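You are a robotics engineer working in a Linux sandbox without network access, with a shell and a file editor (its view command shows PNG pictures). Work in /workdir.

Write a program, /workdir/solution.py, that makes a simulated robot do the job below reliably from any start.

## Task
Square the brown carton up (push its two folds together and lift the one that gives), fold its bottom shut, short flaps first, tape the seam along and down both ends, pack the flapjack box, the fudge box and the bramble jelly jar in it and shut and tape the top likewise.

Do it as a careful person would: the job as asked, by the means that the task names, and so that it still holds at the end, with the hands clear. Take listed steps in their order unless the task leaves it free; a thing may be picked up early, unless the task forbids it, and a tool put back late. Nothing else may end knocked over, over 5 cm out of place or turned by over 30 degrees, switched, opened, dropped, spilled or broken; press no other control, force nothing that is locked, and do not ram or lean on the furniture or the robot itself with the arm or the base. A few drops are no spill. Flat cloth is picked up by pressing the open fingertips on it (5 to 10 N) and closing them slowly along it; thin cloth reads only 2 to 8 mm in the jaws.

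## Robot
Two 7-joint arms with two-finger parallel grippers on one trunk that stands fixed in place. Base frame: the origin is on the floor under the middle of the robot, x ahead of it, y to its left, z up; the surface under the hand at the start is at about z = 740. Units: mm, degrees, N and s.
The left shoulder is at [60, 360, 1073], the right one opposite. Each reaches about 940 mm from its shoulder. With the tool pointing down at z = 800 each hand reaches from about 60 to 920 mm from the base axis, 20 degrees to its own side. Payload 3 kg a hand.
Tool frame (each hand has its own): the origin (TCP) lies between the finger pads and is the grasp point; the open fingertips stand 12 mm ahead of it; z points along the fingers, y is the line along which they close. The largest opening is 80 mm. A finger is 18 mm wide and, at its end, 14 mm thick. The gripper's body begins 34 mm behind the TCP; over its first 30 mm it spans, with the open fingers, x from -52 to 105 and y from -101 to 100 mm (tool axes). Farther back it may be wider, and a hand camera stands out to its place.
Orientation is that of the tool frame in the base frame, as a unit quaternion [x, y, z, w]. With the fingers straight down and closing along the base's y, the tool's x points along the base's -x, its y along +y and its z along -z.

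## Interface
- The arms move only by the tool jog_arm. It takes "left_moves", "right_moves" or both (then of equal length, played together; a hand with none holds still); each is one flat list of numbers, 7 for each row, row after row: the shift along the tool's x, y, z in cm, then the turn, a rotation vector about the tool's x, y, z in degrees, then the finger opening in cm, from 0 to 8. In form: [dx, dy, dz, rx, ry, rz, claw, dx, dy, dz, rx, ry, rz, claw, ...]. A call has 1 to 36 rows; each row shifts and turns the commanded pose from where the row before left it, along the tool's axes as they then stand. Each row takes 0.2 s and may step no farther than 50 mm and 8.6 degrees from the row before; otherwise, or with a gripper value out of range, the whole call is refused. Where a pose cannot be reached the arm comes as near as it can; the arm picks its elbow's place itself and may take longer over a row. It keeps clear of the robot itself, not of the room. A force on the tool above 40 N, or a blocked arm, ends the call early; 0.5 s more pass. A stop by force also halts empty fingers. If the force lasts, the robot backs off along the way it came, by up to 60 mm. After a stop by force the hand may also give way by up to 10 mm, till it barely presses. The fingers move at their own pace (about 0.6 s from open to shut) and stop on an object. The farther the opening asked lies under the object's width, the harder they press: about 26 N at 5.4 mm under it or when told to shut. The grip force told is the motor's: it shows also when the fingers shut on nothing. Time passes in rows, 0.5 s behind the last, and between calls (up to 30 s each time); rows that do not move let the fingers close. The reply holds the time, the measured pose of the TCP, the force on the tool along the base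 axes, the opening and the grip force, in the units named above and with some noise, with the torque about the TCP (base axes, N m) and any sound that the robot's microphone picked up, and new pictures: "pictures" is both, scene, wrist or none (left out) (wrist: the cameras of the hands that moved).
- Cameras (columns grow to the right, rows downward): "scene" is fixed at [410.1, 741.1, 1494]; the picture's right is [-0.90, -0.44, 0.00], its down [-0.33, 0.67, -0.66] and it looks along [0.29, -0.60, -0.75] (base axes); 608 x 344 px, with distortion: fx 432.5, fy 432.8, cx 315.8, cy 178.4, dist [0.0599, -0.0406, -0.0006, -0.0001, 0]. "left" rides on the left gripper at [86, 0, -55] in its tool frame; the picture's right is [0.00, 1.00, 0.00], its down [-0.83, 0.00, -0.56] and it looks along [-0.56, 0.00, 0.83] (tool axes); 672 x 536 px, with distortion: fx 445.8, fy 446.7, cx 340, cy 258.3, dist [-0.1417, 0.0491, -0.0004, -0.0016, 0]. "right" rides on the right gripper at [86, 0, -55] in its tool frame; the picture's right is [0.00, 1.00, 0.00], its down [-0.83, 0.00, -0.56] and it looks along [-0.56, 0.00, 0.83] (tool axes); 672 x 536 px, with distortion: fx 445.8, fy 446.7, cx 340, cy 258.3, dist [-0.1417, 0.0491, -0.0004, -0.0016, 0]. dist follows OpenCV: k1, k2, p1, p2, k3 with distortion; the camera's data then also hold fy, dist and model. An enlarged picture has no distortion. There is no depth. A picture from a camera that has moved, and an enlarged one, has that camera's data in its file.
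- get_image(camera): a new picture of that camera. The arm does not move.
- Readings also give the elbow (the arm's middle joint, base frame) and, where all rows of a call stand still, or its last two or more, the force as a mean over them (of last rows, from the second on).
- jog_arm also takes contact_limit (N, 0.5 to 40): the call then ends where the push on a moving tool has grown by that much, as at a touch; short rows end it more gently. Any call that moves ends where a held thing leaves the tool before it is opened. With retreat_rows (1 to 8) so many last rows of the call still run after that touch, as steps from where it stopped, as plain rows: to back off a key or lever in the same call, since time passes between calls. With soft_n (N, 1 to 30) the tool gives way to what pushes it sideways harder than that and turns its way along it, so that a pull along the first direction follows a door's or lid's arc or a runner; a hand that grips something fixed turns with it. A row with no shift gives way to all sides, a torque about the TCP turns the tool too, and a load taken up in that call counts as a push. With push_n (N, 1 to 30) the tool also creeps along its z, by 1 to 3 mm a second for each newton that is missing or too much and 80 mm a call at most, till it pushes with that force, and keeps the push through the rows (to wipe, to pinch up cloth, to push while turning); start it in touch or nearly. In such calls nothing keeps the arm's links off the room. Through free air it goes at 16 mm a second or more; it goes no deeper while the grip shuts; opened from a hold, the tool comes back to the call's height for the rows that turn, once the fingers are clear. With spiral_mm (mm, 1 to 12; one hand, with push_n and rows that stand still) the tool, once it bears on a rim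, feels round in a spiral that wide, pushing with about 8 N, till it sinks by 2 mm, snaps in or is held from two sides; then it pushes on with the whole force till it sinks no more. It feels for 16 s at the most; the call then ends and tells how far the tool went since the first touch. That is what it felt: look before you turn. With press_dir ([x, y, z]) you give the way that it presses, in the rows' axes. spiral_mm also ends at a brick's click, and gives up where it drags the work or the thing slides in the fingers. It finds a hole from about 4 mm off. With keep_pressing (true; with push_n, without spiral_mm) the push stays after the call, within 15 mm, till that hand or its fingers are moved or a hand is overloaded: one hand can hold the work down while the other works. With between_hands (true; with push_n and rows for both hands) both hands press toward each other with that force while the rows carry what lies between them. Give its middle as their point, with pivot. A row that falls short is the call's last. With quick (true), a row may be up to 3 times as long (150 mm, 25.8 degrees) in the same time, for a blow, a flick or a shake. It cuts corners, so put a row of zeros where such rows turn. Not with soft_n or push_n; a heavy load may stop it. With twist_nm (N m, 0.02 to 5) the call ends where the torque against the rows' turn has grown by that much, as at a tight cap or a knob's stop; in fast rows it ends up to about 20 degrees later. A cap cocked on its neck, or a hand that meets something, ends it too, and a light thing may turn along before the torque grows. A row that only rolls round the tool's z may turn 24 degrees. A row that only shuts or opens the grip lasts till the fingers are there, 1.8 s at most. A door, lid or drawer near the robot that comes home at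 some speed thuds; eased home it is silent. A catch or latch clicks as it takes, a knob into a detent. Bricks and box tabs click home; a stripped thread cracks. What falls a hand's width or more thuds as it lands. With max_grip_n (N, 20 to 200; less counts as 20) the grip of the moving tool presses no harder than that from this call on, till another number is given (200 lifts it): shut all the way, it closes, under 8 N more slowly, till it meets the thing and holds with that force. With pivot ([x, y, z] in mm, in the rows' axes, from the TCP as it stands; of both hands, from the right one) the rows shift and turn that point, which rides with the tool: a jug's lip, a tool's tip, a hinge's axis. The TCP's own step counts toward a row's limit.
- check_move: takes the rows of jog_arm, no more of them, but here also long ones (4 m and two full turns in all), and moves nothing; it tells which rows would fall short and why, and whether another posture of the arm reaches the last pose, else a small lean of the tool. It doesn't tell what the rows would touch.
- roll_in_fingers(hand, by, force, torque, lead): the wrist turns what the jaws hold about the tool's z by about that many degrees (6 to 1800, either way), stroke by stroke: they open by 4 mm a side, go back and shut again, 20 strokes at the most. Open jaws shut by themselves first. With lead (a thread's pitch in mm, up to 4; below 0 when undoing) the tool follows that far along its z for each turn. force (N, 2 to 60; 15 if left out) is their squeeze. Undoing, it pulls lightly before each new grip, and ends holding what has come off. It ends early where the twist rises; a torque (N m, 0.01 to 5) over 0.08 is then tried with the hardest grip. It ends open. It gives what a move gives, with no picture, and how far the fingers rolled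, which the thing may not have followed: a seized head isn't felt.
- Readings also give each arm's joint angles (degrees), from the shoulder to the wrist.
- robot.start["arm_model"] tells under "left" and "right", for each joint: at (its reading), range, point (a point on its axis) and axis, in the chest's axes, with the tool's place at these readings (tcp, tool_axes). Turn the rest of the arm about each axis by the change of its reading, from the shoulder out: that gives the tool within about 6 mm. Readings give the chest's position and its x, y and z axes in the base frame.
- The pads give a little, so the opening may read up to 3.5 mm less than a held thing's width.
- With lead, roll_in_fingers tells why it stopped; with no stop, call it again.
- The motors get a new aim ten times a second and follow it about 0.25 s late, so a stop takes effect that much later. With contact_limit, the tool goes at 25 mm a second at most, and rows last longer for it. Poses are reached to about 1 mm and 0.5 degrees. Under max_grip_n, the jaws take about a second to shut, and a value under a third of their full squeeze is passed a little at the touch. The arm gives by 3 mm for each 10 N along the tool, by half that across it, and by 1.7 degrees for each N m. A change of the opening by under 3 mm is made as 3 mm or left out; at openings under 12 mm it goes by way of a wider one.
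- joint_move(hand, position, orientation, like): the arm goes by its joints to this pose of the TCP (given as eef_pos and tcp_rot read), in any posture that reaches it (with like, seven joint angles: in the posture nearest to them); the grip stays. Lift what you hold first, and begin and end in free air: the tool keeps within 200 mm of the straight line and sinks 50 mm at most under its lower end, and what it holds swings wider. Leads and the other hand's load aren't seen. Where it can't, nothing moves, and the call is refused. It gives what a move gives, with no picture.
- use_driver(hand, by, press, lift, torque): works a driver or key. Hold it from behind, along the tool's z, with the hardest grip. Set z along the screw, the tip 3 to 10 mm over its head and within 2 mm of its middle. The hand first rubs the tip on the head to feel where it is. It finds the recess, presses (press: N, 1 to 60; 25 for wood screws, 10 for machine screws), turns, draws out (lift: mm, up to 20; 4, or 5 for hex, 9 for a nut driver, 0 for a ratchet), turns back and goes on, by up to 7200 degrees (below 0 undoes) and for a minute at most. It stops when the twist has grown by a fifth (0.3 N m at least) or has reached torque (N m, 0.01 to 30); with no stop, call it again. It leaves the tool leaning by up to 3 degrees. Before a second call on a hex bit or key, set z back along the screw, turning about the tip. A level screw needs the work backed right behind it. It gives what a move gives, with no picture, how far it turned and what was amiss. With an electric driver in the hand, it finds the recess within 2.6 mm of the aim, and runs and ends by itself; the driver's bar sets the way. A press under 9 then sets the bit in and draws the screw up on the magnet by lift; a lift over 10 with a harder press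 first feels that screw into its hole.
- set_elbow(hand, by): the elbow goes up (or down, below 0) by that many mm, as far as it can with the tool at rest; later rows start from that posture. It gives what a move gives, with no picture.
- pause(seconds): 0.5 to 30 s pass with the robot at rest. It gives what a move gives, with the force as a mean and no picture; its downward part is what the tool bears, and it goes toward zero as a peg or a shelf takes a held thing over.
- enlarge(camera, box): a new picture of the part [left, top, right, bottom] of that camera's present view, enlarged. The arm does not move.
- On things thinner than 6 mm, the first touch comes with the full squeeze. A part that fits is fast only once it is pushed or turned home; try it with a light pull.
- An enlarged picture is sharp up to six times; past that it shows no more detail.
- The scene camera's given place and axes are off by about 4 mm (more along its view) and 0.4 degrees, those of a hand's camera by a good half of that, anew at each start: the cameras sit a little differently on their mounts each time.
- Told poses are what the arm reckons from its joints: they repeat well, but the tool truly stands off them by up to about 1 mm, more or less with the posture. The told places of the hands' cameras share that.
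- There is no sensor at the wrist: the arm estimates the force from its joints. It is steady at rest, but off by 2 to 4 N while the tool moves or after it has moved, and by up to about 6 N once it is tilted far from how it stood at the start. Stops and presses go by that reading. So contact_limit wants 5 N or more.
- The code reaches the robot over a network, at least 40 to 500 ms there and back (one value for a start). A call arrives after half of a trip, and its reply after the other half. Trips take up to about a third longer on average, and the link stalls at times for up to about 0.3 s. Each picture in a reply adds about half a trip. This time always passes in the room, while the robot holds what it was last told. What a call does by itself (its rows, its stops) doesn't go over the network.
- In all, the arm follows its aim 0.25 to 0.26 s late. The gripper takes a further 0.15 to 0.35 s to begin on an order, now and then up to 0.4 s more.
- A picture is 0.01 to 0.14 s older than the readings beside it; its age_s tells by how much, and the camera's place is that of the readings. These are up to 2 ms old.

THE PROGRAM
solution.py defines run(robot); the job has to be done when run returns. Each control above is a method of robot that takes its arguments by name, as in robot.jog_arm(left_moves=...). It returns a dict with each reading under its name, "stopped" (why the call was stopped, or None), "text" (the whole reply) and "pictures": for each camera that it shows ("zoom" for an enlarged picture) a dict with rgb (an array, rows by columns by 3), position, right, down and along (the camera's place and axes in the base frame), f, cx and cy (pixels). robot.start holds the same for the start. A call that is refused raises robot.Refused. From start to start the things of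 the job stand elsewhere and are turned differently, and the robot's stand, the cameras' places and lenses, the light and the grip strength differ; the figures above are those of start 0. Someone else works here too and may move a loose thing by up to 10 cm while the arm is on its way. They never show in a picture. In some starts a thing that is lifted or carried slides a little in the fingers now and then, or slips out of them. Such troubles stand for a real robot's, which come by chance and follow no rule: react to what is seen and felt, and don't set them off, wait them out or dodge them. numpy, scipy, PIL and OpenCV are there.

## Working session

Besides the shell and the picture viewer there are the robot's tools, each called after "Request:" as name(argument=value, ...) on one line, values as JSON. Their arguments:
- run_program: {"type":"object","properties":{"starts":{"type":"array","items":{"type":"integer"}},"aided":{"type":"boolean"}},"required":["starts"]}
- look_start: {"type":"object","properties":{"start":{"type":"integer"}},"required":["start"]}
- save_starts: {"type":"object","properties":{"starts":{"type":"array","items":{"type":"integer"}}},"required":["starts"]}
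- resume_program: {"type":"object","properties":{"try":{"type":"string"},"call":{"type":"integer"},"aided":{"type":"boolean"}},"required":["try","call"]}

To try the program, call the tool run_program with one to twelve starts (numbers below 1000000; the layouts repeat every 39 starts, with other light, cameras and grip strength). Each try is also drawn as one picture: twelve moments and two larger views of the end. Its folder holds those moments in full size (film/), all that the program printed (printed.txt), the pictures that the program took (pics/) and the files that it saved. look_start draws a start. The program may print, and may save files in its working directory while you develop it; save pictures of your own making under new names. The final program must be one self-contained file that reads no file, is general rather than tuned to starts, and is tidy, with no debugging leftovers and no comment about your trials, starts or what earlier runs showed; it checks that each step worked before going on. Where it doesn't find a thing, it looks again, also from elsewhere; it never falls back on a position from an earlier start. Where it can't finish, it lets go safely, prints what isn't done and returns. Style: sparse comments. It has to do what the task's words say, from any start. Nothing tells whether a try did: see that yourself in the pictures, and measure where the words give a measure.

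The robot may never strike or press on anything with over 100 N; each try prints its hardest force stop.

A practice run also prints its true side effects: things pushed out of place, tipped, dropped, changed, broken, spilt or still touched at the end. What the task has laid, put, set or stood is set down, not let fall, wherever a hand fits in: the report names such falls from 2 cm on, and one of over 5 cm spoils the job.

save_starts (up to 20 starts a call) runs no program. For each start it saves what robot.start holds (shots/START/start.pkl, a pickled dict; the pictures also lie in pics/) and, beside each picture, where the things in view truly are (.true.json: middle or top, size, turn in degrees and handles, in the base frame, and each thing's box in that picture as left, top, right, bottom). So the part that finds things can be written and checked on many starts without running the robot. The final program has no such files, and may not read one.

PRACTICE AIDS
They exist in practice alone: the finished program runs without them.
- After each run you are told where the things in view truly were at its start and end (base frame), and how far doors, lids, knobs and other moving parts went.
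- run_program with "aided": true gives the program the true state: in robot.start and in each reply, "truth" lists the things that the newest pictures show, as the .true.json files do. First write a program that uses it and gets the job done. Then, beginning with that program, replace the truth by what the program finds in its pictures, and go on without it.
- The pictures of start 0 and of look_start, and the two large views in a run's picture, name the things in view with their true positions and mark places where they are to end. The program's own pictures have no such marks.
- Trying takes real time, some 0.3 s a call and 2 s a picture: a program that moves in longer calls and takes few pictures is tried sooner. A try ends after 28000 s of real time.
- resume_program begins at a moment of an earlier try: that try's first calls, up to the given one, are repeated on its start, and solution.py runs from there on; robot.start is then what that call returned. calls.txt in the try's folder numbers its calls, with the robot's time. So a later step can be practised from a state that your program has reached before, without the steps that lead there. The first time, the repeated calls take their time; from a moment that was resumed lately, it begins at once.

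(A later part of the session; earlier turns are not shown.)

```bash
cd /workdir; cat src/30_bot.py src/35_things.py
```

```text
# How an arm gets to a path: by a jog, or by swings to postures; with its balls while coming and its sweep along the path.
Way = collections.namedtuple('Way', 'score cost swings coming along')


def worth(score):
    return np.log(score) / 2


class Bot:
    """The robot's controls in terms of poses in the base frame."""

    def __init__(self, robot):
        self.robot, self.now = robot, robot.start
        self.arm = {h: Arm(h, vec(60, 360 * SIDE[h], 1073)) for h in HANDS}
        self.aim = {h: self.measured(h) for h in HANDS}
        self.opening = {h: self.width(h) for h in HANDS}
        self.load = {h: [] for h in HANDS}

    def call(self, name, **args):
        reply = getattr(self.robot, name)(**args)
        if 'left_eef_pos' in reply:
            self.now = reply
        return reply

    def measured(self, h):
        return pose(self.now[h + '_eef_pos'], Rotation.from_quat(self.now[h + '_tcp_rot']).as_matrix())

    def width(self, h):
        return self.now[h + '_gripper_width']

    def joints(self, h):
        return vec(*self.now[h + '_joint angles'])

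    def wait(self, seconds):
        self.call('pause', seconds=float(seconds))

    def holds(self, h, solids=(), balls=()):
        """From now on these solids (base frame) and balls (tool frame) ride with the hand."""
        self.load[h] = [solid.moved(inv(self.aim[h])) for solid in solids]
        self.arm[h].carry(list(balls))

    def move(self, paths, grip=None, step=45, swing=8, leeway=0):
        """Plays the paths together; the hands may fall short of them by `leeway`."""
        self.opening.update(grip or {})
        count = max(len(p) for p in paths.values())
        paths = {h: [self.aim[h]] + list(p) + [p[-1]] * (count - len(p)) for h, p in paths.items()}
        poses, legs = dense(paths, step, swing)
        for first in range(0, len(legs) - 1, 36):
            last = min(first + 36, len(legs) - 1)
            rows = {h + '_moves': [float(v) for A, B in zip(p[first:last], p[first + 1:last + 1])
                                   for v in (*apply(inv(A), B[:3, 3]) / 10, *np.degrees(rotvec(A, B)),
                                             min(8, self.opening[h] / 10))] for h, p in poses.items()}
            reply = self.call('jog_arm', **rows)
            short = any('out of reach' in key for key in reply)
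            for h, p in poses.items():
                self.aim[h] = self.measured(h) if reply['stopped'] or short else p[last]
            self.check(reply)
            if short and any(np.linalg.norm((self.aim[h] - p[last])[:3, 3]) > leeway for h, p in poses.items()):
                raise Trouble('a hand did not reach its place')

    def go(self, h, *path, grip=None, **options):
        self.move({h: path}, None if grip is None else {h: grip}, **options)

    def ways(self, h, path, boxes, lasting):
        arm, here, found, starts = self.arm[h], self.joints(h), [], []
        if path is None:
            return [Way(1, 0, [], arm.balls([here, here]), arm.sweep(here, []))]
        first, coming = arm.follow(here[None], [blend(self.aim[h], path[0], t) for t in np.linspace(0, 1, 10)], boxes, None)
        if first[0] > 0:
            score, track = arm.follow(coming[:, -1], path, lasting)
            found.append(Way(min(score[0], 2 * first[0]), 0, [], arm.balls(coming[0]), arm.sweep(track[0], lasting)))
            starts.append(track[0, 0])
        # With the second joint near zero a swing may end in another posture than the one asked for.
        courses = [(score, .1 + np.linalg.norm(track[0] - here) / 1400 + max(0, .3 - abs(track[0, 1]) / 40), track)
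                   for score, track in arm.courses(path, lasting)]
        for score, cost, track in sorted(courses, key=lambda c: 2 * c[1] - worth(c[0]))[::1 + len(courses) // 10]:
            clear, stops, course = arm.route(here, track[0], boxes)
            found.append(Way(min(score, clear), cost * len(stops), stops, arm.balls(course), arm.sweep(track, lasting)))
            starts.append(track[0])
        # A way counts for less if it fails from a slightly different posture.
        beside = arm.follow(np.vstack([arm.swivelled(q, (-10, 10)) for q in starts]), path, lasting)[0] if starts else []
        return [w._replace(score=w.score / (1 + 2 * (other <= 0))) for w, other in zip(found, np.reshape(beside, (-1, 2)).min(1)) if w.score > 0]

    def ease(self, plan, grip, furniture, near):
        """How well a plan would go once the arms were at its start."""
        free, options = self.freedom(plan, grip, near), []
        for h, path in plan.items():
            courses = self.arm[h].courses(path, furniture + near) if free > 0 else []
            if not courses:
                return 0
            options.append([(score, self.arm[h].sweep(track, furniture)) for score, track in courses[::1 + len(courses) // 10]])
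        if len(plan) == 1:
            return min(free, options[0][0][0])
        n, best = min(len(path) for path in plan.values()), 0
        for (a, A), (b, B) in itertools.product(*options):
            if min(a, b) > best:
                best = max(best, min(a, b, harmony(A, B, n)))
        return min(free, best)

    def choose(self, plan, boxes, lasting):
        """The score of a plan (a path for one hand or both), and the hands' ways to it in the order in which they go."""
        best = -np.inf, 0, None
        for a, b in itertools.product(*[self.ways(h, plan.get(h), boxes, lasting) for h in HANDS]):
            if worth(min(a.score, b.score)) - a.cost - b.cost > best[0]:
                n = min(len(a.along.room), len(b.along.room)) if len(plan) == 2 else None
                coming = [min(gap_between(p.coming[1:], q.coming[0]).min(), gap_between(p.coming[-1], q.coming[1:]).min())
                          for p, q in ((a, b), (b, a))]
                score = min(a.score, b.score, harmony(a.along, b.along, n), (max(coming) - 12) / 35)
                if score > 0 and worth(score) - a.cost - b.cost > best[0]:
                    best = worth(score) - a.cost - b.cost, score, list(zip(HANDS, (a, b)))[::1 if coming[0] >= coming[1] else -1]
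        return best[1:]

    def ready(self, plans, grip, furniture, near, touched=(), moved=(), tries=3):
        """Takes the first plan that goes easily, else the best, and brings the hands to its start. Gives its number.
        On the plan itself the hands may come to what is `touched`, and what is `moved` is out of the way."""
        tried, lasting = [], [*furniture, *near, *touched]
        for plan in plans:
            free = self.freedom(plan, grip, near)
            score, order = self.choose(plan, [*lasting, *moved], lasting) if free > 0 else (0, None)
            tried.append((min(score, free), order))
            if tried[-1][0] > .55:
                break
        k = int(np.argmax([score for score, _ in tried]))
        (score, order), plan = tried[k], plans[k]
        self.note('ready', k, [round(float(t[0]), 2) for t in tried], order and [(h[0], *[ii(q) for q in w.swings]) for h, w in order if h in plan])
        if score <= 0:
            raise NoWay('the arms have no way to their next move')
        for h, way in order:
            if h in plan:
                self.opening[h] = grip.get(h, self.opening[h])
                for joints in way.swings:
                    self.swing_to(h, plan[h][0] if joints is way.swings[-1] else self.arm[h].tool(joints), joints)
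                if not way.swings:
                    self.go(h, plan[h][0])
                astray = np.abs(self.arm[h].balls(self.joints(h))[0] - way.coming[-1]).max()
                self.note('astray %d' % astray) if astray > 12 else None
                if astray > 25 and tries > 1:
                    self.ready([plan], grip, furniture, near, touched, moved, tries - 1)
                    break
        return k

    def freedom(self, plan, grip, near):
        """How well the hands themselves keep off the near things."""
        return min(margin(np.vstack([part.points(12) for part in hand_parts(grip.get(h, self.opening[h]))]), path, near) / 8
                   for h, path in plan.items()) if near else 1

    def swing_to(self, h, T, joints, splits=2):
        """A swing that the robot refuses is made in halves."""
        try:
            reply = self.call('joint_move', hand=h, position=T[:3, 3].tolist(), like=joints.tolist(),
                              orientation=Rotation.from_matrix(T[:3, :3]).as_quat().tolist())
        except self.robot.Refused as refusal:
            self.note('refused', str(refusal)[:300])
            if not splits:
                raise NoWay('the %s arm found no way to its next move' % h) from None
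            halfway = (self.joints(h) + joints) / 2
            self.swing_to(h, self.arm[h].tool(halfway), halfway, splits - 1)
            return self.swing_to(h, T, joints, splits - 1)
        self.aim[h] = self.measured(h) if reply['stopped'] else T
        self.check(reply)

    def check(self, reply):
        if reply['stopped']:
            raise (Dropped if 'left the tool' in reply['stopped'] else Trouble)('a move was ' + reply['stopped'].split(';')[0])


# The things. A thing's pose lies on the board under its middle; its form holds what else is to be found about it.

# The carton: inner half length and half width, half heights of the walls, flap length, card thickness.
LENGTH, WIDTH, LONG_WALL, SHORT_WALL, FLAP, CARD = 115, 80, 50.5, 47, 80, 3.5
# The angles of the long and the short flaps.
OPEN, SPREAD, TUCKED, AJAR, SHUT = (0, 0), (-60, 0), (-60, 64), (44, 70), (90, 90)
BOARD_LEVEL, BOARD_SIZE = 752, (338, 797, 12)


class Thing:
    pose, form, doubt, views = None, (), (), ()
    # For finding it: the colours that tell nothing, the rim round its outline, and the steps of a search.
    neutral, rim, step, yaws = (), 4, 50, (-25, 0, 25)
    slopes, watchers = (25, 45), HANDS

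    def parts(self, T, form):
        raise NotImplementedError

    def marks(self, T, form):
        """The parts that show in the thing's colours."""
        return self.parts(T, form)

    def seeds(self, centre, reach):
        xs, ys = (np.arange(-(r // self.step), r // self.step + 1) * self.step for r in reach)
        return [centre @ planar(x, y, a) for x in xs for y in ys for a in self.yaws]

    def guesses(self, inset):
        """The forms that it may have so far inside the board's edge, each with its doubt; the likeliest first."""
        return [(self.form, self.doubt)]

    def solids(self):
        return [] if self.pose is None else self.parts(self.pose, self.form)


class Board(Thing):
    name, colours, neutral, height, range, rim = 'packing board', ['blue'], ['navy'], 0, 500, 12

    def parts(self, T, form):
        x, y, z = BOARD_SIZE
        return [Box(T, (-x / 2, -y / 2, -z), (x / 2, y / 2, 0))]

    def inset(self, T):
        return np.inf if self.pose is None else (vec(*BOARD_SIZE) / 2 - np.abs(apply(inv(self.pose), T[:3, 3])))[:2].min()


class Flat(Thing):
    """The carton as it comes; its pose is under the crease between the two walls that lie below."""
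    name, colours, neutral, height, range, rim = 'flat carton', ['brown'], ['beige'], 0, 450, 24

    def parts(self, T, form):
        x = LONG_WALL + FLAP
        return [Box(T, (-x, -2 * WIDTH, 0), (x, 2 * LENGTH, 2 * CARD))]

    def marks(self, T, form):
        gape = 2 * WIDTH * sin(2)
        panels = [(0, 0, 0, LENGTH, LONG_WALL), (-2 * WIDTH, gape, -2, WIDTH, SHORT_WALL),
                  (-2 * WIDTH, CARD + gape, 0, LENGTH, LONG_WALL), (2 * (LENGTH - WIDTH), CARD + gape, -2, WIDTH, SHORT_WALL)]
        return [Box(T @ shift(0, y, z) @ turn(X, slope), (-x, inset, 0), (x, 2 * half - inset, CARD))
                for y, z, slope, half, high in panels for x, inset in ((high, 0), (high + FLAP, 3))]


class Carton(Thing):
    """Its form: the shear, then the angles of the flaps that are up (or far, while it lies)."""
    name, colours, neutral, range, slopes, rim = 'carton', ['brown', 'orange'], ['beige'], 400, (48, 35), 12

    def becomes(self, up, down=None, lying=False):
        self.up, self.down, self.lying, self.views = up, down or self.down, lying, ()
        self.height = LENGTH + CARD if lying else LONG_WALL + (CARD if self.down == SHUT else FLAP)
        self.form = (self.form[0] if len(self.form) else 0, *up, *up)
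        self.doubt = (4, *[.1 if angle >= 88 else 2 if angle == 0 else 10 for angle in up + up])

    @property
    def frame(self):
        return self.pose @ shift(0, 0, self.height)

    def parts(self, T, form):
        shear, walls, ups, downs = form[0], [], [], []
        T = T @ shift(0, 0, self.height) @ (turn(Y, 90) @ turn(Z, -shear) if self.lying else ORIGIN)
        for k, angle in enumerate(form[1:]):
            side = T @ turn(Z, 180 * (k // 2))
            if k % 2:
                wall, half, high = side @ planar(LENGTH, 0, shear - 90), WIDTH, SHORT_WALL
            else:
                wall, half, high = side @ shift(-WIDTH * sin(shear), WIDTH * cos(shear), 0), LENGTH, LONG_WALL
            walls.append(Box(wall, (-half, 0, -high), (half, CARD, high)))
            for flaps, end, a in ((ups, wall, angle), (downs, wall @ turn(Y, 180), self.down[k % 2])):
                flaps.append(Box(end @ shift(0, 0, high) @ turn(X, a), (3 - half, 0, 0), (half - 3, CARD, FLAP)))
        return walls + ups + downs

    def solids(self):
        x, y, z = LENGTH + CARD, WIDTH + CARD, LONG_WALL + FLAP
        if self.lying:
            return [Box(self.frame, (-z, -y, -x), (z, y, x))]
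        return [Box(self.frame, (-x, -y, -self.height), (x, y, LONG_WALL + CARD))] + super().solids()[4:8]


class Gun(Thing):
    """Its form, in the hand: how far it has sagged about the grip, and how much higher it sits."""
    name, colours, height, range, step, watchers = 'tape gun', ['navy'], 29, 320, 25, ['right']
    form, doubt, grip = (0, 0), (.1, .1), shift(-36, -17, 0)

    def middle(self, T, form):
        return T @ shift(0, 0, self.height + form[1]) @ self.grip @ turn(Y, form[0]) @ inv(self.grip)

    def parts(self, T, form):
        T = self.middle(T, form)
        return [Can(T @ shift(35, 10, 0), 52.5, -24, 24), Box(T, (-153, -28, -15), (-25, -6, 15)),
                Can(T @ shift(141.5, -50.5, 0), 12, -26, 26)]

    def marks(self, T, form):
        T = self.middle(T, form)
        return [Can(T @ shift(36, 9.2, 0), 36.8, 24.6, 25.6), Box(T, (-151.5, -27.8, -14.6), (-24.2, -7.9, 14.1))]


class Good(Thing):
    """Its form: its two tilts and how much higher it stands."""
    form, doubt, range, lying = (0, 0, 0), (.1, .1, .1), 260, False
    neutral, step, yaws = ['grey', 'beige'], 30, (-45, 0, 45, 90)

    def __init__(self, name, colour, *size):
        self.name, self.colours, self.size, self.height = name, [colour], vec(*size), size[2] / 2

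    def middle(self, T, form):
        return T @ shift(0, 0, self.height + form[2]) @ turn(X, form[0]) @ turn(Y, form[1])

    def parts(self, T, form):
        return [Box(self.middle(T, form), -self.size / 2, self.size / 2)]

    def guesses(self, inset):
        return [((0, 0, 0), self.doubt)] + [((tilt, 0, -3), (10, 10, 5)) for tilt in (-12, 12) if inset < 12]


class Jar(Good):
    """Of a standing jar the lid is sought, of a lying one the jelly too."""
    step = 20

    def lies(self, lying):
        self.lying, self.colours, self.yaws = (True, ['red', 'pink'], Good.yaws) if lying else (False, ['red'], (0,))
        return self

    def parts(self, T, form):
        return [Can(self.middle(T, form), self.size[0] / 2, -self.height, self.height)]

    def lid(self, T, form):
        return [Can(self.middle(T, form), 24.3, self.height - 11.3, self.height - .6)]

    def marks(self, T, form):
        return [Can(self.middle(T, form), 24.3, 5 - self.height, self.height - .6)] if self.lying else self.lid(T, form)

    def guesses(self, inset):
        z = (self.size[0] / 2 - self.height) * self.lying - BOARD_SIZE[2] * (inset < -8)
        return [((0, 90 * self.lying, z), self.doubt)]
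```

```bash
cd /workdir; cat src/40_vision.py
```

```text
# Sight. A colour is the logarithm of red and of blue over green.
COLOURS = {'blue': [(-.22, .16)], 'navy': [(-.44, .41)], 'grey': [(-.02, .02)], 'beige': [(.08, -.13)], 'brown': [(.19, -.28)],
           'orange': [(.38, -.62)], 'green': [(-.42, -.27)], 'pink': [(.35, .16)], 'red': [(.8, -.03), (.45, -.03)]}
BORDER, SHRINK, EDGE_DOUBT = 24, 4, 3
Edges = collections.namedtuple('Edges', 'view rows pixels scale sought')


class Fit(collections.namedtuple('Fit', 'pose form spread share count')):
    """Beside the result: how uncertain its place is, and what share and number of outline points lie on edges."""

    @property
    def sure(self):
        return self.spread < 4 and self.share > .25 and self.count > 20


class Camera:
    """What is learnt about a camera: its colour cast, and its shift and turn on its mount."""

    def __init__(self):
        self.cast, self.slip = np.zeros(2, np.float32), np.zeros(6)


class View:
    def __init__(self, picture, camera, hidden):
        height, width = picture['rgb'].shape[:2]
        K = np.array([[picture['f'], 0, picture['cx']], [0, picture.get('fy', picture['f']), picture['cy']], [0, 0, 1]])
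        self.camera, self.size = camera, (width + 2 * BORDER, height + 2 * BORDER)
        self.focus, self.centre = K.diagonal()[:2], K[:2, 2] + BORDER
        self.pose = pose(picture['position'], np.column_stack([picture[axis] for axis in ('right', 'down', 'along')]))
        maps = cv2.initUndistortRectifyMap(K, vec(*picture.get('dist', [0] * 5)), None, K + BORDER * np.outer(X + Y, Z), self.size, cv2.CV_32FC1)
        rgb = cv2.GaussianBlur(cv2.remap(picture['rgb'].astype(np.float32), *maps, cv2.INTER_LINEAR), (0, 0), 1) + 4
        self.chroma = np.log(rgb[..., ::2] / rgb[..., 1:2])
        clear = ((np.abs(maps[0] - width / 2) < width / 2 - 4) & (np.abs(maps[1] - height / 2) < height / 2 - 4)).astype(np.uint8)
        self.clear = clear & ~cv2.dilate(self.shadow(hidden), np.ones((13, 13), np.uint8))
        self.weight = self.clear * np.clip(rgb.max(2) / 20 - .5, 0, 1)

    def project(self, P, slip=None):
        """The pixels and the depths of the points."""
        slip = self.camera.slip if slip is None else slip
        T = self.pose @ pose(slip[:3], cv2.Rodrigues(np.radians(slip[3:]))[0])
        P = (P - T[:3, 3]) @ T[:3, :3]
        return P[..., :2] / np.maximum(P[..., 2:], 1) * self.focus + self.centre, P[..., 2]

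    def hulls(self, clouds):
        """For each cloud of points its number, the numbers of the points round its outline, and their pixels."""
        for k, (pixels, depth) in enumerate(zip(*self.project(clouds))):
            ahead = np.flatnonzero(depth > 15)
            if len(ahead) > 2:
                ring = ahead[cv2.convexHull(pixels[ahead].astype(np.float32), returnPoints=False)[:, 0]]
                yield k, ring, pixels[ring]

    def shadow(self, solids):
        mask = np.zeros(self.size[::-1], np.uint8)
        for _, _, hull in self.hulls(wires(solids)):
            cv2.fillConvexPoly(mask, np.int32(16 * hull), 1, shift=4)
        return mask

    def evidence(self, colours, neutral=()):
        """1 where one of the colours shows, -1 where another does, 0 where a neutral one or nothing does."""
        red, blue = cv2.split(self.chroma - self.camera.cast)

        def nearest(names):
            return np.sqrt(np.min([(red - r) ** 2 + (blue - b) ** 2 for name in names for r, b in COLOURS[name]], 0))

        own, other = nearest(colours), nearest(set(COLOURS) - {*colours, *neutral})
        between = nearest(neutral) if neutral else np.inf
        lead = np.maximum(np.minimum(other, between) - own, 0) - np.maximum(np.minimum(own, between) - other, 0)
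        return np.float32(np.clip(lead / .08, -1, 1) * self.weight)


def balance(views, thing):
    """Sets the cameras' casts so that the thing has its colour."""
    for camera in {view.camera for view in views}:
        seen = np.vstack([view.chroma[view.shadow(thing.solids()) * view.evidence(thing.colours, thing.neutral) > 0]
                          for view in views if view.camera is camera])
        if len(seen) > 1000:
            camera.cast = np.float32(np.median(seen, 0) - COLOURS[thing.colours[0]][0])


def wires(solids):
    return np.reshape([solid.wire() for solid in solids], (-1, 84, 3))


class Finder:
    """Finds one thing in some views."""

    def __init__(self, thing, views, covers=()):
        self.thing, self.views = thing, views
        self.maps = [view.evidence(thing.colours, thing.neutral) * (1 - view.shadow(covers)) for view in views]
        self.small = [cv2.resize(m, None, fx=1 / SHRINK, fy=1 / SHRINK, interpolation=cv2.INTER_AREA) for m in self.maps]

    def score(self, clouds):
        """How well the thing's colour fills the outline and keeps out of a rim round it, and how much of it is inside."""
        score = inside = 0
        for view, small in zip(self.views, self.small):
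            hulls = [np.int32(16 * (hull + .5) / SHRINK - 8) for _, _, hull in view.hulls(clouds)]
            canvas, own = np.zeros(small.shape, np.uint8), np.maximum(small, 0)
            cv2.polylines(canvas, hulls, True, 2, self.thing.rim, shift=4)
            for hull in hulls:
                cv2.fillConvexPoly(canvas, hull, 1, shift=4)
            score += np.vdot(canvas == 1, small) - 2 * np.vdot(canvas == 2, own)
            inside += np.vdot(canvas == 1, own)
        return score, inside

    def search(self, seeds, form, step, tries=2):
        """Climbs from the best of the seeds to the best pose. Gives its score and the pose."""
        clouds, found = wires(self.thing.marks(ORIGIN, form)), []
        moves = np.array([(cos(a), sin(a), 0) for a in range(0, 360, 60)] + [Z, -Z]) * (1, 1, 50 / np.abs(clouds).max())

        def rate(poses):
            return np.array([self.score(apply(T, clouds)) for T in poses])

        ratings = rate(seeds)
        for k in np.unique(np.argsort(-ratings, 0)[:tries]):
            score, T, stride = ratings[k, 0], seeds[k], step / 2
            for _ in range(40):
                near = [T @ planar(*stride * move) for move in moves]
                scores = rate(near)[:, 0]
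                score, T, stride = (scores.max(), near[scores.argmax()], stride) if scores.max() > score else (score, T, stride / 2)
                if stride < 2:
                    break
            found.append((score, T))
        return max(found, key=lambda f: f[0])

    def find(self, seeds, board):
        """The best fit of the thing near one of the seeds, or None if it does not show."""
        thing, best = self.thing, None
        start = self.search(seeds, thing.guesses(np.inf)[0][0], thing.step)[1]
        for form, doubt in thing.guesses(board.inset(start)):
            score, T = self.search([start @ turn(Z, a) for a in thing.yaws], form, thing.step / 2, 1)
            found, = fit([(self, T, form, doubt)])
            if score > 0 and found.sure and (not best or found.count > 1.15 * best.count):
                best = found
        return best

    def edges(self, T, form, reach):
        """For each view: points of the outline (as mixtures of wire points), and the edges that show across it there."""
        marks, across = self.thing.marks(T, form), np.arange(-reach - 4, reach + 5)
        clouds = wires(marks)
        for view, evidence in zip(self.views, self.maps):
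            rows = [(k, i, j, t, *unit((b - a)[::-1] * (1, -1))) for k, ring, hull in view.hulls(clouds)
                    for i, j, a, b in zip(ring, np.roll(ring, -1), hull, np.roll(hull, -1, 0))
                    for n in [round(np.linalg.norm(clouds[k, i] - clouds[k, j]) / 4)] for t in (np.arange(n) + .5) / max(n, 1)]
            rows = np.reshape(rows, (-1, 6))
            pixels, depth = view.project(mixed(clouds, rows))
            lines = np.float32(pixels[:, None] + across[:, None] * rows[:, None, 4:])

            def along(image):
                return cv2.remap(image, lines, None, cv2.INTER_LINEAR)

            shown = along(view.clear).all(1) & (along(view.shadow(marks))[:, reach + 6] == 0) if len(rows) else []
            if not np.any(shown):
                continue
            rows, pixels, depth, lines = rows[shown], pixels[shown], depth[shown], lines[shown]
            runs, chroma = cv2.blur(along(evidence), (3, 1)), along(view.chroma)
            inside, outside = runs[:, 1:-7], runs[:, 7:-1]
            change = np.linalg.norm(chroma[:, 2:] - chroma[:, :-2], axis=2)
            strength = change[:, 3:-3] * (inside - outside) * (inside > -.3)
            n, k = np.arange(len(rows)), strength.argmax(1)
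            a, b, c = (change[n, k + d] for d in (2, 3, 4))
            offset = k - reach + np.clip((c - a) / np.maximum(2 * (2 * b - a - c), 1e-6), -1, 1)
            seen = strength[n, k] > .07
            yield Edges(view, rows[seen], (pixels + offset[:, None] * rows[:, 4:])[seen], depth[seen] / view.focus[0], len(rows))


def mixed(clouds, rows):
    k, i, j = rows[:, :3].T.astype(int)
    return clouds[k, i] + rows[:, 3:4] * (clouds[k, j] - clouds[k, i])


def fit(guesses, leeway=30, cameras=(), reaches=(12, 7, 4, 3)):
    """Lays the things' outlines on the edges that show, from a guess (finder, pose, form, doubt) for each;
    the slips of the cameras that are given are found along with them."""
    priors = [vec(leeway, leeway, leeway / 2, *doubt) for *_, doubt in guesses] + [vec(1.5, 1.5, 1.5, .17, .17, .17)] * len(cameras)
    cuts, prior = np.cumsum([len(p) for p in priors])[:-1], np.concatenate(priors)

    def states(x):
        return [(T @ planar(*p[:3]), np.add(form, p[3:])) for (_, T, form, _), p in zip(guesses, np.split(x * prior, cuts))]

    def misses(x):
        slips, out = dict(zip(cameras, np.split(x * prior, cuts)[len(guesses):])), []
        for (finder, *_), state, group in zip(guesses, states(x), edges):
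            clouds = wires(finder.thing.marks(*state))
            out.append(np.concatenate([[]] + [
                ((e.view.project(mixed(clouds, e.rows), slips.get(e.view.camera))[0] - e.pixels) * e.rows[:, 4:]).sum(1) * e.scale for e in group]))
        return out

    x = np.zeros(len(prior))
    for reach in reaches:
        edges = [list(finder.edges(*state, reach)) for (finder, *_), state in zip(guesses, states(x))]
        r, first = np.concatenate(misses(x)), x
        J = np.column_stack([np.concatenate(misses(x + 1e-3 * e)) - r for e in np.eye(len(x))]) / 1e-3
        for _ in range(8):
            weights = 1 / (1 + ((r + J @ (x - first)) / (.3 * reach)) ** 2) / EDGE_DOUBT ** 2
            H = J.T @ (weights[:, None] * J) + np.eye(len(x))
            x = np.linalg.solve(H, J.T @ (weights * (J @ first - r)))
        for camera, slip in zip(cameras, np.split(x * prior, cuts)[len(guesses):]):
            camera.slip = slip
    spreads = np.split(np.sqrt(inv(H).diagonal()) * prior, cuts)
    return [Fit(*state, spread[:2].max(), (np.abs(r) < 1.5).sum() / max(1, sum(e.sought for e in group)), (np.abs(r) < 1.5).sum())
            for state, spread, r, group in zip(states(x), spreads, misses(x), edges)]


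class Eyes:
    """Takes pictures and keeps the things' poses up to date from them."""

    def __init__(self, bot, board):
        self.bot, self.board, self.cameras = bot, board, collections.defaultdict(Camera)

    def view(self, name, reply=None, hide_load=True):
        bot = self.bot
        picture = (reply or bot.call('get_image', camera=name))['pictures'][name]
        if name in HANDS:
            hidden = [part.moved(bot.measured(name)) for part in hand_parts(bot.width(name))[3:] + bot.load[name] * hide_load]
        else:
            hidden = [Box(shift(x, y, z), [-r] * 3, [r] * 3) for h in HANDS for x, y, z, r in bot.arm[h].balls(bot.joints(h))[0]]
        return View(picture, self.cameras[name], hidden)

    def find(self, thing, views, centre, reach, covers=()):
        """Searches round the centre. True if the thing shows there. What `covers` holds might be taken for a lying jar."""
        looks = [copy.copy(thing).lies(lying) for lying in (False, True)] if isinstance(thing, Jar) else [thing]
        fits = [Finder(look, views, covers if k else ()).find(look.seeds(centre, reach), self.board) for k, look in enumerate(looks)]
        k = np.argmax([found.share - .2 * k if found else -1 for k, found in enumerate(fits)])
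        self.bot.note('find', thing.name, [found and '%.1f %.2f %d' % found[2:] for found in fits])
        if fits[k]:
            thing.pose, thing.form, thing.views = fits[k].pose, fits[k].form, views
            if isinstance(thing, Jar) and thing.lies(k).lying:
                thing.pose = max(thing.pose, thing.pose @ planar(4, 0, 180), key=lambda T: sum(
                    np.vdot(view.shadow(thing.lid(T, thing.form)), view.evidence(['red'])) for view in views))
        return bool(fits[k])

    def unmoved(self, thing, views):
        """Whether the views show the thing where it is thought to be; a small thing's pose is refined by them."""
        finder, T = Finder(thing, views), thing.pose
        doubt = thing.guesses(self.board.inset(T))[-1][1]
        here, = fit([(finder, T, thing.form, doubt)], leeway=3)
        other, = fit([(finder, finder.search(thing.seeds(T, (60, 60)), thing.form, thing.step)[1], thing.form, doubt)], leeway=10)
        self.bot.note('confirm', thing.name, '%.1f' % apart(here.pose, T), '%.1f %.2f %d' % here[2:], '%.1f %d' % (apart(other.pose, T), other.count))
        near, far = (apart(found.pose, T, 0 if isinstance(thing, Jar) else 1) for found in (here, other))
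        if not here.sure or near > 9 or (other.count > 1.15 * here.count and far > 9):
            return False
        if thing.views and isinstance(thing, (Good, Gun)):
            thing.pose, thing.form = fit([(Finder(thing, [*thing.views, *views]), T, thing.form, doubt)], reaches=(7, 5, 4))[0][:2]
        return True

    def shows(self, good, carton, views):
        """Whether the good's colour shows in the carton's opening."""
        opening = [Box(carton.frame, (-LENGTH, -WIDTH, SHORT_WALL), (LENGTH, WIDTH, LONG_WALL))]
        counts = [(view.shadow(opening) * view.evidence(good.colours, good.neutral) > .5).sum() for view in views]
        self.bot.note('shows', counts)
        return max(counts, default=0) > 200

    def held_gun(self, gun, T):
        """The gun's middle as it sits in the right hand, near the pose T that it should have; from the outline of its handle."""
        finder = Finder(gun, [self.view('right', hide_load=False)])
        seeds = [(T @ gun.grip @ turn(Z, twist) @ inv(gun.grip), (sag, 0)) for twist in np.arange(-15, 16, 1.5) for sag in range(-8, 29, 4)]
        best = max(seeds, key=lambda seed: finder.score(wires(gun.marks(*seed)))[0])
        found, = fit([(finder, *best, (100, 5))], leeway=15, reaches=(16, 12, 8, 6, 4))
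        self.bot.note('held', '%.1f' % yaw_of(inv(T) @ found.pose), ii(found.form), '%.1f %.2f %d' % found[2:])
        return gun.middle(*(found[:2] if found.share > .25 else (T, gun.form)))

    def stayed(self, carton, before):
        """For each number of the carton's form: whether the views fit better with that flap, or the whole carton, as it was."""
        def rate(thing, form):
            finder = Finder(thing, carton.views)
            found, = fit([(finder, carton.pose, form, thing.doubt)], reaches=(7, 4, 3))
            strange = sum((view.shadow(thing.marks(*found[:2])) * (m < -.3)).sum() for view, m in zip(finder.views, finder.maps))
            return vec(found.count, -strange)

        bar, was = rate(carton, carton.form) + (12, -600), (0, *before.up * 2)
        if before.lying != carton.lying:
            return np.full(5, all(rate(before, before.form) > bar))
        return np.array([abs(was[k] - carton.form[k]) > 25 and all(rate(carton, np.where(np.arange(5) == k, was, carton.form)) > bar)
                         for k in range(5)])

    def taped(self, carton):
        """Whether the strip shows along the seam, on both flaps."""
        seam = np.linspace((20 - LENGTH, 0, LONG_WALL + CARD), (LENGTH - 20, 0, LONG_WALL + CARD), 20)
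        points, gains = apply(carton.frame, seam + vec(-45, -8, 8, 45)[:, None, None] * Y), []
        for view in carton.views:
            chroma = cv2.remap(view.chroma, np.float32(view.project(points)[0]), None, cv2.INTER_LINEAR)
            warmth = chroma[..., 0] - chroma[..., 1]
            gains.append(np.percentile(warmth[1:3].min(0) - warmth[::3].mean(0), 20))
        self.bot.note('strip', ['%.2f' % g for g in gains])
        return max(gains) > .1
```

```bash
cd /workdir; sed -n 1,400p src/50_job.py
```

```text
# Fingers down, camera to the hand's own side.
OUTWARD = {h: facing(-Z, SIDE[h] * Y) for h in HANDS}
# From the fingertips' edge on the side away from the camera, and on its side, to the TCP.
FROM_EDGE, FROM_CAMERA_EDGE = shift(9, 0, -12), shift(-9, 0, -12)
CARRY_LEVEL = BOARD_LEVEL + 260
FOOTPRINT = Box(ORIGIN, (-135, -84, 0), (135, 84, 60)).points(20)
PITCHES = [(-65,), (-80,), (-48,)]
OPEN_TIPS, SHUT_TIPS = [(-9, 0, 12), (9, 0, 12)], corners((-9, -14, 12), (9, 14, 12))

# The tape gun: its roller from its pose, and the hand from the roller.
ROLLER, ROLLER_RADIUS = shift(141.5, -50.5, Gun.height), 12
GRIP = shift(-177, 33.5, 3) @ turn(Y, 193)
TAPE_DEPTHS = {'far': 7.5, 'seam': 6, 'near': 7, 'blade': 7}
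GUN_BALLS = [(*apply(inv(ROLLER @ GRIP), (x, y, Gun.height)), r)
             for x, y, r in ((35, 10, 58), (133, -45, 30), (95, -30, 35), (-100, -17, 20), (-135, -17, 20))]


def leaning(h, angle):
    """Fingers down and inward, the wrist leaning to the hand's own side."""
    return turn(X, -SIDE[h] * angle) @ OUTWARD[h]


def viewing(target, bearing, slope, distance):
    """The hand whose camera sees the target from that bearing, `slope` degrees off the vertical."""
    return shift(target) @ turn(Z, bearing) @ turn(Y, slope) @ shift(0, 0, distance) @ turn(X, 180) @ turn(Y, 34) @ shift(-86, 0, 55)


def on_flap(frame, h, angle, r, gap, R, tips=OPEN_TIPS, half=WIDTH, wall=LONG_WALL, inside=False):
    """The hand, turned like R, with its tips on the flap of its own side, r from the crease."""
    along, normal = vec(0, -SIDE[h] * sin(angle), cos(angle)), vec(0, SIDE[h] * cos(angle), sin(angle))
    point = vec(0, SIDE[h] * half, wall) + r * along + (-gap if inside else gap + CARD) * normal
    tips, normal = apply(R, tips), -normal if inside else normal
    return frame @ shift(point - tips.mean(0) - normal * ((tips - tips.mean(0)) @ normal).min()) @ R


def both(make, *values):
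    return {h: [make(h, *np.atleast_1d(v)) for v in values] for h in HANDS}


def part(plan, first, last=None):
    return {h: path[first:last] for h, path in plan.items()}


def in_turns(legs):
    """One plan from legs that the hands make one after the other."""
    plan = {h: [next(path[0] for hand, path in legs if hand == h)] for h in HANDS[::-1]}
    for hand, path in legs:
        for h in HANDS:
            plan[h] += path if h == hand else plan[h][-1:] * len(path)
    return plan


def squaring_plan(flat, goal, inward, stretch):
    """The right hand is a stop at its fold. The left lifts the other fold and takes it past square.
    The hands in `inward` begin leaning over the carton, clear of what stands beside it; `stretch` tilts the left for reach."""
    def fold(h, angle, squeeze=0, lift=0):
        frame = blend(flat, goal @ shift(0, WIDTH, 0), np.interp(angle, [6, 70], [0, 1])) @ shift(0, 0, lift)
        first = -20 * (h in inward)
        if h == 'right':
            lean = np.interp(angle, [13, 33, 86], [first, 0, 36])
            y = -2 * WIDTH - CARD * sin(angle) + squeeze + min(lean, 0) / 10
            return frame @ shift(0, y, 2 + 18 * sin(max(lean, 0))) @ leaning(h, lean) @ FROM_EDGE
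        # The near finger pushes the fold; the far one steps on to the upper wall and takes over.
        lean = np.interp(angle, [6, 28], [first, 0])
        tilt = np.interp(angle, [54, 68, 78, 86, 110], [stretch, 15, 15, 7.5, 0])
        depth = np.interp(angle, [13, 54, 64, 78, 86, 110, 132], [5 - 7 * sin(stretch), 5, 9, 9, 12, 3, 2])
        yaw = np.interp(angle, [68, 78], [0, -20])
        y, z = 2 * LENGTH * cos(angle) + CARD * sin(min(angle, 90)) - lean / 10, 2 * CARD + 2 * LENGTH * sin(angle)
        return frame @ shift(-30, y - squeeze, z - depth) @ turn(Z, yaw) @ turn(Y, -tilt) @ leaning(h, lean) @ shift(9, 30, -12)

    steps = [(0, 10), (6, 10), (13, 6), (28, 3), (42, 2), (54, 2), (61, 1), (68, 1), (73, 1), (78, 1), 86]
    plan = both(fold, (0, -7, 110), (0, -7, 20), (0, -7), *steps)
    plan['left'] += [fold('left', a) for a in (93, 101, 110, 118, 125, 132)]
    plan['left'] += [fold('left', *a) for a in ((90, -2, 12), (88, -30, 30), (88, -130, 60))]
    plan['right'] += [fold('right', 86, -15, 10), fold('right', 86, -120, 230)]
    return plan


def tipping_path(carton, here, there, h, pitch):
    """Level fingers squeeze the long walls and tip the carton away by 90 degrees."""
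    ends = [LONG_WALL + (CARD if flaps == SHUT else FLAP) for flaps in (carton.down, carton.up)]
    hull = corners((-LENGTH - CARD, 0, -ends[0]), (LENGTH + CARD, 0, ends[1]))
    start, x, z = (90, -30, 20) if carton.lying else (0, -60, 30)

    def hold(t, lift, gap, up=0):
        height = lift - apply(turn(Y, start + 90 * t), hull)[:, 2].min()
        return (blend(here, there, t) @ shift(0, 0, height + up) @ turn(Y, 90 * t) @ shift(x, SIDE[h] * (WIDTH + CARD + gap), z)
                @ turn(Y, pitch) @ leaning(h, 77) @ turn(Z, 180) @ FROM_CAMERA_EDGE)

    turning = [(t, 8, -6) for t in np.linspace(0, 1, 10)]
    return [hold(*a) for a in ((0, 0, 50, 150), (0, 0, 22), (0, 0, -6), *turning, (1, 0, -6), (1, 0, 8), (1, 0, 30, 25), (1, 0, 50, 150))]


def sliding_path(carton, there, h, pitch, camera_up):
    R = turn(Y, pitch) @ (leaning(h, 55) @ turn(Z, 180) @ FROM_CAMERA_EDGE if camera_up else leaning(h, 45) @ FROM_EDGE)
    return [blend(carton.pose, there, t) @ shift(0, SIDE[h] * (WIDTH + CARD + gap), carton.height + 15 + up) @ R
            for t, gap, up in ((0, 60, 100), (0, 18, 0), (0, -2, 0), (.5, -2, 0), (1, -2, 0), (1, 15, 0), (1, 60, 100))]


def spreading_plan(frame):
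    def press(h, angle, gap=0, lift=0):
        return shift(0, 0, lift) @ on_flap(frame, h, -angle, 58, gap, leaning(h, 18), inside=True)

    return both(press, (0, 14, 110), (0, 14), *range(0, 106, 15), 80, 60, 40, (30, 10, 90))


def short_flaps_plan(frame):
    def press(h, angle, gap=0, lift=0):
        R = turn(Z, -76) @ leaning(h, 22) @ turn(Z, 180)
        r = np.interp(angle, [0, 45, 90, 120], [64, 52, 42, 48])
        return shift(0, 0, lift) @ on_flap(frame @ turn(Z, 90), h, angle, r, gap, R, SHUT_TIPS, LENGTH, SHORT_WALL)

    return both(press, (0, 18, 60), (0, 18), *np.linspace(0, 120, 11), 100, 80, 60, 30, (0, 18, 60))


def long_flaps_plan(frame):
    def press(h, angle, gap=0, lift=0):
        lean = np.interp(angle, [-20, 0, 30, 60], [-8, 0, 28, 42])
        if angle > 0:
            return shift(0, 0, lift) @ on_flap(frame, h, angle, np.interp(angle, [30, 90], [68, 54]), gap, leaning(h, lean))
        # A push under a splayed flap would lift the carton, so the fingers' sides take its edge.
        edge = vec(0, SIDE[h] * (WIDTH + gap - FLAP * sin(angle) + CARD * cos(angle)), LONG_WALL + FLAP * cos(angle) + lift)
        return frame @ shift(edge) @ leaning(h, lean) @ shift(9, 0, np.interp(angle, [-70, 0], [1, 9]))

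    return both(press, (-75, 22, 110), (-75, 22), *range(-75, 76, 15), 95, 75, 60, 45, (30, 8), (30, 70, 70))


def pinning_legs(frame):
    """The left fingers keep the short flaps down till the first long flap is over them."""
    pins = [frame @ shift(0, 60, SHORT_WALL + CARD + 12 + z) @ OUTWARD['left'] for z in (80, 50, -21)]
    return [('left', pins), ('right', long_flaps_plan(frame)['right'][:-5]), ('left', pins[::-1])]


def taping_legs(frame, depths=TAPE_DEPTHS, grip=GRIP):
    """The strip starts on the far wall and ends on the near one, the roller aimed so deep into each face.
    The left hand keeps the carton down."""
    end, top = LENGTH + CARD + ROLLER_RADIUS, LONG_WALL + CARD + ROLLER_RADIUS
    far, seam, near, blade = depths.values()

    def roller(*steps):
        return 'right', [frame @ shift(x, 0, z) @ turn(Y, -tilt) @ facing(-Y, -Z) @ grip for x, z, tilt in steps]

    def astride(z, y=0):
        return frame @ shift(-65, y, LONG_WALL + CARD + z) @ turn(Y, -25) @ facing(-Z, -X) @ FROM_CAMERA_EDGE

    def beside(z, y=58):
        return frame @ shift(-10, y, LONG_WALL + CARD + z) @ leaning('left', 40) @ FROM_CAMERA_EDGE

    return {'above': ('left', [astride(95), astride(60)]),
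            'hold': ('left', [astride(-6)]),
            'come': roller((end + 30, 150, -20), (end + 16, 14, -37)),
            'far': roller((end - far, 13, -37)),
            'up': roller((end - far, 46, -37)),
            'over': roller((end + 1, 56, -34), (end + 4, top + 8, -24), (end - 17, top + 8, -5), (end - 19, top - seam, -3)),
            'begin': roller((45, top - seam, 3)),
            'aside': ('left', [astride(45), astride(60, 110), beside(45, 110), beside(15)]),
            'steady': ('left', [beside(-6)]),
            'along': roller((0, top - seam, 10), (30 - end, top - seam, 20), (14 - end, top - seam, 28)),
            'round': roller((-7 - end, top - 3, 50), (-8 - end, 45, 64)),
            'near': roller((near - end, 45, 64)),
            'down': roller((near - end, 13, 64)),
            'cut': roller((near - 2 - end, 13, 52), (near - 4 - end, 13, 53 - 2 * blade)),
            'off': roller((-20 - end, 17, 53 - 2 * blade)),
            'let go': ('left', [beside(15), beside(110, 150)]),
            'leave': roller((-25 - end, 110, 20))}


def picking_path(good, hold):
    T = good.middle(good.pose, good.form) @ hold
    home = shift(-40, 0, 0)
    return [raised(home @ T @ shift(0, 0, -60), CARRY_LEVEL - 60), T @ shift(0, 0, -40), T, shift(0, 0, 50) @ T, raised(home @ T, CARRY_LEVEL)]


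class Job:
    def __init__(self, robot):
        self.bot = Bot(robot)
        self.board, self.flat, self.carton, self.gun = Board(), Flat(), Carton(), Gun()
        self.goods = [Good('flapjack box', 'green', 115, 50, 40), Good('fudge box', 'pink', 85, 48, 36),
                      Jar('bramble jelly jar', 'red', 52, 52, 63).lies(False)]
        self.about = [self.flat, self.gun, *self.goods]
        self.eyes, self.work, self.held = Eyes(self.bot, self.board), None, None

    def furniture(self):
        B = self.board.pose
        return [Box(B, (-355, -2000, -800), (2000, -443, 2000)), Box(B, (-2000, -2000, -800), (2000, -620, 2000)),
                Box(B, (-200, -450, -800), (900, 460, 0)), Box(B, (-1500, 470, -800), (20, 2000, 28)),
                Box(B, (-440, 590, 0), (-120, 920, 180)), Box(B, (480, -500, 0), (900, 500, 850)),
                Box(ORIGIN, (-185, -485, 0), (215, 485, 745)), Box(ORIGIN, (-180, -30, 0), (-118, 30, 2000))]

    def solids(self, *but):
        leaflet = Box(self.board.pose @ shift(203, 0, -12) @ turn(Y, -55), (0, -100, -200), (325, 450, 0))
        return [leaflet] + [solid for thing in self.about if thing not in but for solid in thing.solids()]

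    def ease(self, plan, opening, *but):
        return self.bot.ease(plan, dict.fromkeys(HANDS, opening), self.furniture(), self.solids(*but))

    def pairings(self, path, styles, opening, *but):
        """Each hand has its own best styles of a path. Gives how well the best pair goes, and pairs to try."""
        ranks = []
        for h in HANDS:
            scores = []
            for style in styles:
                scores.append(self.ease({h: path(h, *style)}, opening, *but))
                if scores[-1] > .75:
                    break
            ranks.append((max(scores), [styles[i] for i in np.argsort(scores)[::-1][:2]]))
        return min(score for score, _ in ranks), list(itertools.product(*[best for _, best in ranks]))

    def ready(self, plans, opening=None, thing=None, moves=False, again=True):
        grip = opening if isinstance(opening, dict) else dict.fromkeys(HANDS if opening is not None else (), opening)
        own = thing.solids() if thing else []
        try:
            return self.bot.ready(plans, grip, self.furniture(), self.solids(thing), *(((), own) if moves else (own, ())))
        except NoWay:
            if not again:
                raise
        self.rest(*HANDS)
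        return self.ready(plans, opening, thing, moves, False)

    def rest(self, *hands):
        for h in hands:
            shoulder = self.bot.arm[h].shoulder
            x, y, _ = self.board.pose[:3, 3] - shoulder
            ahead = planar(*shoulder[:2], np.degrees(np.arctan2(y, x)), BOARD_LEVEL + 340)
            self.ready([{h: [ahead @ turn(Z, SIDE[h] * aside) @ planar(400, 0, -SIDE[h] * yaw) @ facing(-Z, -X)]}
                        for aside in (45, 30, 15, 0) for yaw in (0, 60)], again=False)

    def view_of(self, h, target, bearings, slopes, distance):
        """The view of a hand's camera from the first of these places that it gets to, as a list that may be empty."""
        try:
            self.ready([{h: [viewing(target, bearing, slope, distance)]} for bearing in bearings for slope in slopes], 80)
        except NoWay:
            return []
        return [self.eyes.view(h)]

    def views_of(self, thing, number, target=None):
        """Another number gives other views."""
        target, views = thing.pose[:3, 3] + thing.height * Z if target is None else target, []
        for h in thing.watchers:
            if not self.bot.load[h] and not (views and isinstance(thing, Good)):
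                bearings = np.roll([125, 160, 90, 195, 60], -number) * SIDE[h] + yaw_of(self.board.pose)
                views += self.view_of(h, target, bearings, thing.slopes, thing.range * (1 + .1 * number))
        return views

    def find(self, thing, views, centre, reach):
        covers = [solid for good in self.goods[:2] if good in self.about for solid in good.solids()]
        return bool(views) and self.eyes.find(thing, views, centre, reach, covers)

    def sees(self, thing):
        views = []
        for number in range(3):
            views += self.views_of(thing, number)
            if self.find(thing, views, thing.pose, [120 + 60 * number] * 2):
                return True
        return False

    def locate(self, thing):
        if not self.sees(thing):
            raise Trouble('the %s is not to be seen' % thing.name)

    def confirm(self, thing):
        """Looks from where the hands are."""
        hands = [h for h in HANDS if apart(self.bot.aim[h], thing.pose, 0) < 300 and (h == 'left' or self.gun in self.about)]
        return not hands or self.eyes.unmoved(thing, [self.eyes.view(h) for h in hands])

    def expect(self, fault, *state):
        """Looks whether the carton has come into this state."""
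        carton, before = self.carton, copy.copy(self.carton)
        carton.becomes(*state)
        stayed = self.eyes.stayed(carton, before) if self.sees(carton) else np.ones(5, bool)
        if stayed.any():
            form = np.where(stayed, before.form, carton.form)
            carton.becomes(before.up, before.down, before.lying)
            carton.form = form
            raise Trouble(fault)

    def find_board(self):
        """The flat carton is found first; it tells the cameras' casts and where to seek the board."""
        bot, eyes, flat = self.bot, self.eyes, self.flat
        views, scene = [eyes.view(h, bot.robot.start) for h in HANDS], eyes.view('scene', bot.robot.start)
        seeds = [planar(x, y, yaw, BOARD_LEVEL) for x in range(350, 900, 80) for y in range(-700, 700, 80) for yaw in range(-60, 61, 30)]
        for twist in (40, -80, 40, None):
            found = Finder(flat, views).find(seeds, self.board)
            if found:
                break
            if twist is None:
                raise Trouble('the flat carton is not to be seen')
            bot.move({h: [shift(0, 0, 30) @ bot.aim[h] @ turn(Z, twist)] for h in HANDS})
            views += [eyes.view(h) for h in HANDS]
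        flat.pose = found.pose
        balance(views + [scene], flat)
        self.board.pose = Finder(self.board, views + [scene], flat.solids()).search(self.board.seeds(flat.pose, (100, 200)), (), 50)[1]
        return views

    def survey(self):
        """Finds everything, and from several views of board and carton how the hands' cameras sit."""
        board, flat = self.board, self.flat
        first, views = self.find_board(), []
        for h in HANDS:
            bearings = vec(125, 160, 90, 195, 60) * SIDE[h] + yaw_of(board.pose)
            for target, order, distance in ((flat.pose[:3, 3], 0, 450), (flat.pose[:3, 3], 2, 450), (apply(board.pose, 300 * SIDE[h] * Y), 1, 380)):
                views += self.view_of(h, target, np.roll(bearings, -order), flat.slopes, distance)
        balance(first + views, board)
        if not self.find(flat, views, flat.pose, (120, 120)):
            self.locate(flat)
        finder = Finder(board, first + views, flat.solids())
        guesses = [(finder, finder.search([board.pose], (), 30)[1], (), ()), (Finder(flat, flat.views), flat.pose, (), ())]
        fits = fit(guesses, cameras=[self.eyes.cameras[h] for h in HANDS], reaches=(12, 8, 5, 4, 3))
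        if not fits[0].sure:
            raise Trouble('the packing board is not to be seen')
        board.pose, flat.pose = (found.pose for found in fits)
        self.note('survey %.2f %.2f' % (fits[0].share, fits[1].share))
        for thing in self.about[1:]:
            for v, u in ((0, 300), (0, -300), (100, 380), (0, 0), (None, None)):
                if self.find(thing, views, board.pose, (240, 500)):
                    break
                if u is None:
                    raise Trouble('the %s is not to be seen' % thing.name)
                views = views[-6:] + self.views_of(thing, 2, apply(board.pose, (v, u, 0)))

    def approach(self, thing, make, opening, options=((),), moves=False, lead=0):
        """Goes to the start of the plan that `make` gives for one of the options, and `lead` steps on,
        and looks from there whether the thing is still in its place."""
        doubted = None
        for _ in range(4):
            plans = [make(*option) for option in options]
            k = self.ready(plans, opening, thing, moves)
            if lead:
                self.bot.move(part(plans[k], 1, 1 + lead), step=30)
            if (doubted is not None and apart(doubted, thing.pose, 1) < 4) or self.confirm(thing):
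                return make(*options[k])
            if lead:
                self.bot.move(part(plans[k], 0, 1))
            doubted = thing.pose
            self.locate(thing)
        raise Trouble('the %s does not stay in its place' % thing.name)

    def approach_both(self, path, styles, opening):
        options = self.pairings(path, styles, opening, self.carton)[1]
        return self.approach(self.carton, lambda *pair: {h: path(h, *s) for h, s in zip(HANDS, pair)}, opening, options, True)

    def working_eases(self, place):
        bottom, top = (place @ shift(0, 0, LONG_WALL + z) for z in (FLAP, CARD))
        yield np.interp(margin(FOOTPRINT, [place, place], self.solids(self.flat, *self.goods)), [5, 40], [0, 1])
        yield np.interp(margin(FOOTPRINT, [place, place], self.solids(self.flat)), [-30, 30, 50, 75], [.1, .4, .45, 1])
        for frame, gone in ((top, self.about), (bottom, (self.flat, self.gun))):
            self.bot.holds('right', balls=GUN_BALLS)
            ease = self.ease(in_turns(taping_legs(frame).values()), 22, *gone)
            self.bot.holds('right')
            yield ease
        for lying in (False, True):
            sample = Carton()
            sample.becomes(SHUT, OPEN, lying)
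            yield self.pairings(partial(tipping_path, sample, place, place), PITCHES, 40, self.flat)[0]
        for frame in (bottom, top):
            yield self.ease(in_turns(pinning_legs(frame)), 80, self.flat)
            yield 3 * self.ease(short_flaps_plan(frame), 0, self.flat)

    def choose_station(self):
        """The place on the board where both arms can do all the work on the carton."""
        board, best = self.board.pose, 0
        slant = -yaw_of(board)
        likely = board @ planar(np.interp(np.linalg.norm(board[:2, 3]), [590, 690], [-35, -82]) - slant / 2, 10 + 2.3 * slant, 1.4 * slant - 20)
        places = [board @ planar(v, u, yaw) for v in (-35, -60, -82, -104) for u in (10, -20, 40, 70, 100, 115, 130) for yaw in range(-36, 61, 6)]
        for count, place in enumerate(sorted(places, key=partial(apart, likely))):
            score = 1
            for ease in self.working_eases(place):
                score = min(score, ease)
                if score <= best:
                    break
            else:
                best, self.work = score, place
                self.bot.note('station', ii(apply(inv(board), place[:3, 3])), round(yaw_of(inv(board) @ place)), count, '%.2f' % best)
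            if best > max(.1, .65 - count / 120):
                return
        if not best:
            raise Trouble('there is no place on the board where both arms can work')

    def choose_squaring(self):
        """Where the flat carton must lie to be squared up, where it then ends, and which hands lean inward."""
        board, flat, near, best = self.board.pose, self.flat.pose, self.solids(self.flat), (0,)
        outline, tube = self.flat.parts(ORIGIN, ())[0].points(20), corners((-130, -84, 10), (130, 84, 40))
        v0, u0 = apply(inv(board), flat[:3, 3])[:2]
        v1, u1 = apply(inv(board), self.work[:3, 3])[:2]
        for stretch, v, u in itertools.product((0, 15), (v0, -20, -75), (u0, -18, -33, 0, -48)):
            start = board @ planar(v, u, yaw_of(inv(board) @ flat))
            way = margin(outline, [blend(flat, start, .3), start], near) / 5 if apart(flat, start) > 1 else 1
            for goal in (board @ planar(v1, u1, 0), board @ planar(-120, 115, 0)):
                for inward in ((), ('left',), ('right',), HANDS):
                    plan = squaring_plan(start, goal, inward, stretch)
                    score = min(way, margin(tube, [goal, goal], near) / 10, self.bot.freedom(plan, dict.fromkeys(HANDS, 60), near))
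                    if score > .55:
                        break
                if score > best[0]:
                    best = max(best, (min(score, self.ease(plan, 60, self.flat)), start, goal, inward, stretch), key=lambda b: b[0])
                    self.bot.note('squaring', round(v), round(u), ii(apply(inv(board), goal[:3, 3])), inward, stretch, '%.2f %.2f' % (score, best[0]))
                if best[0] > .55:
                    return best[1:]
        if not best[0]:
```

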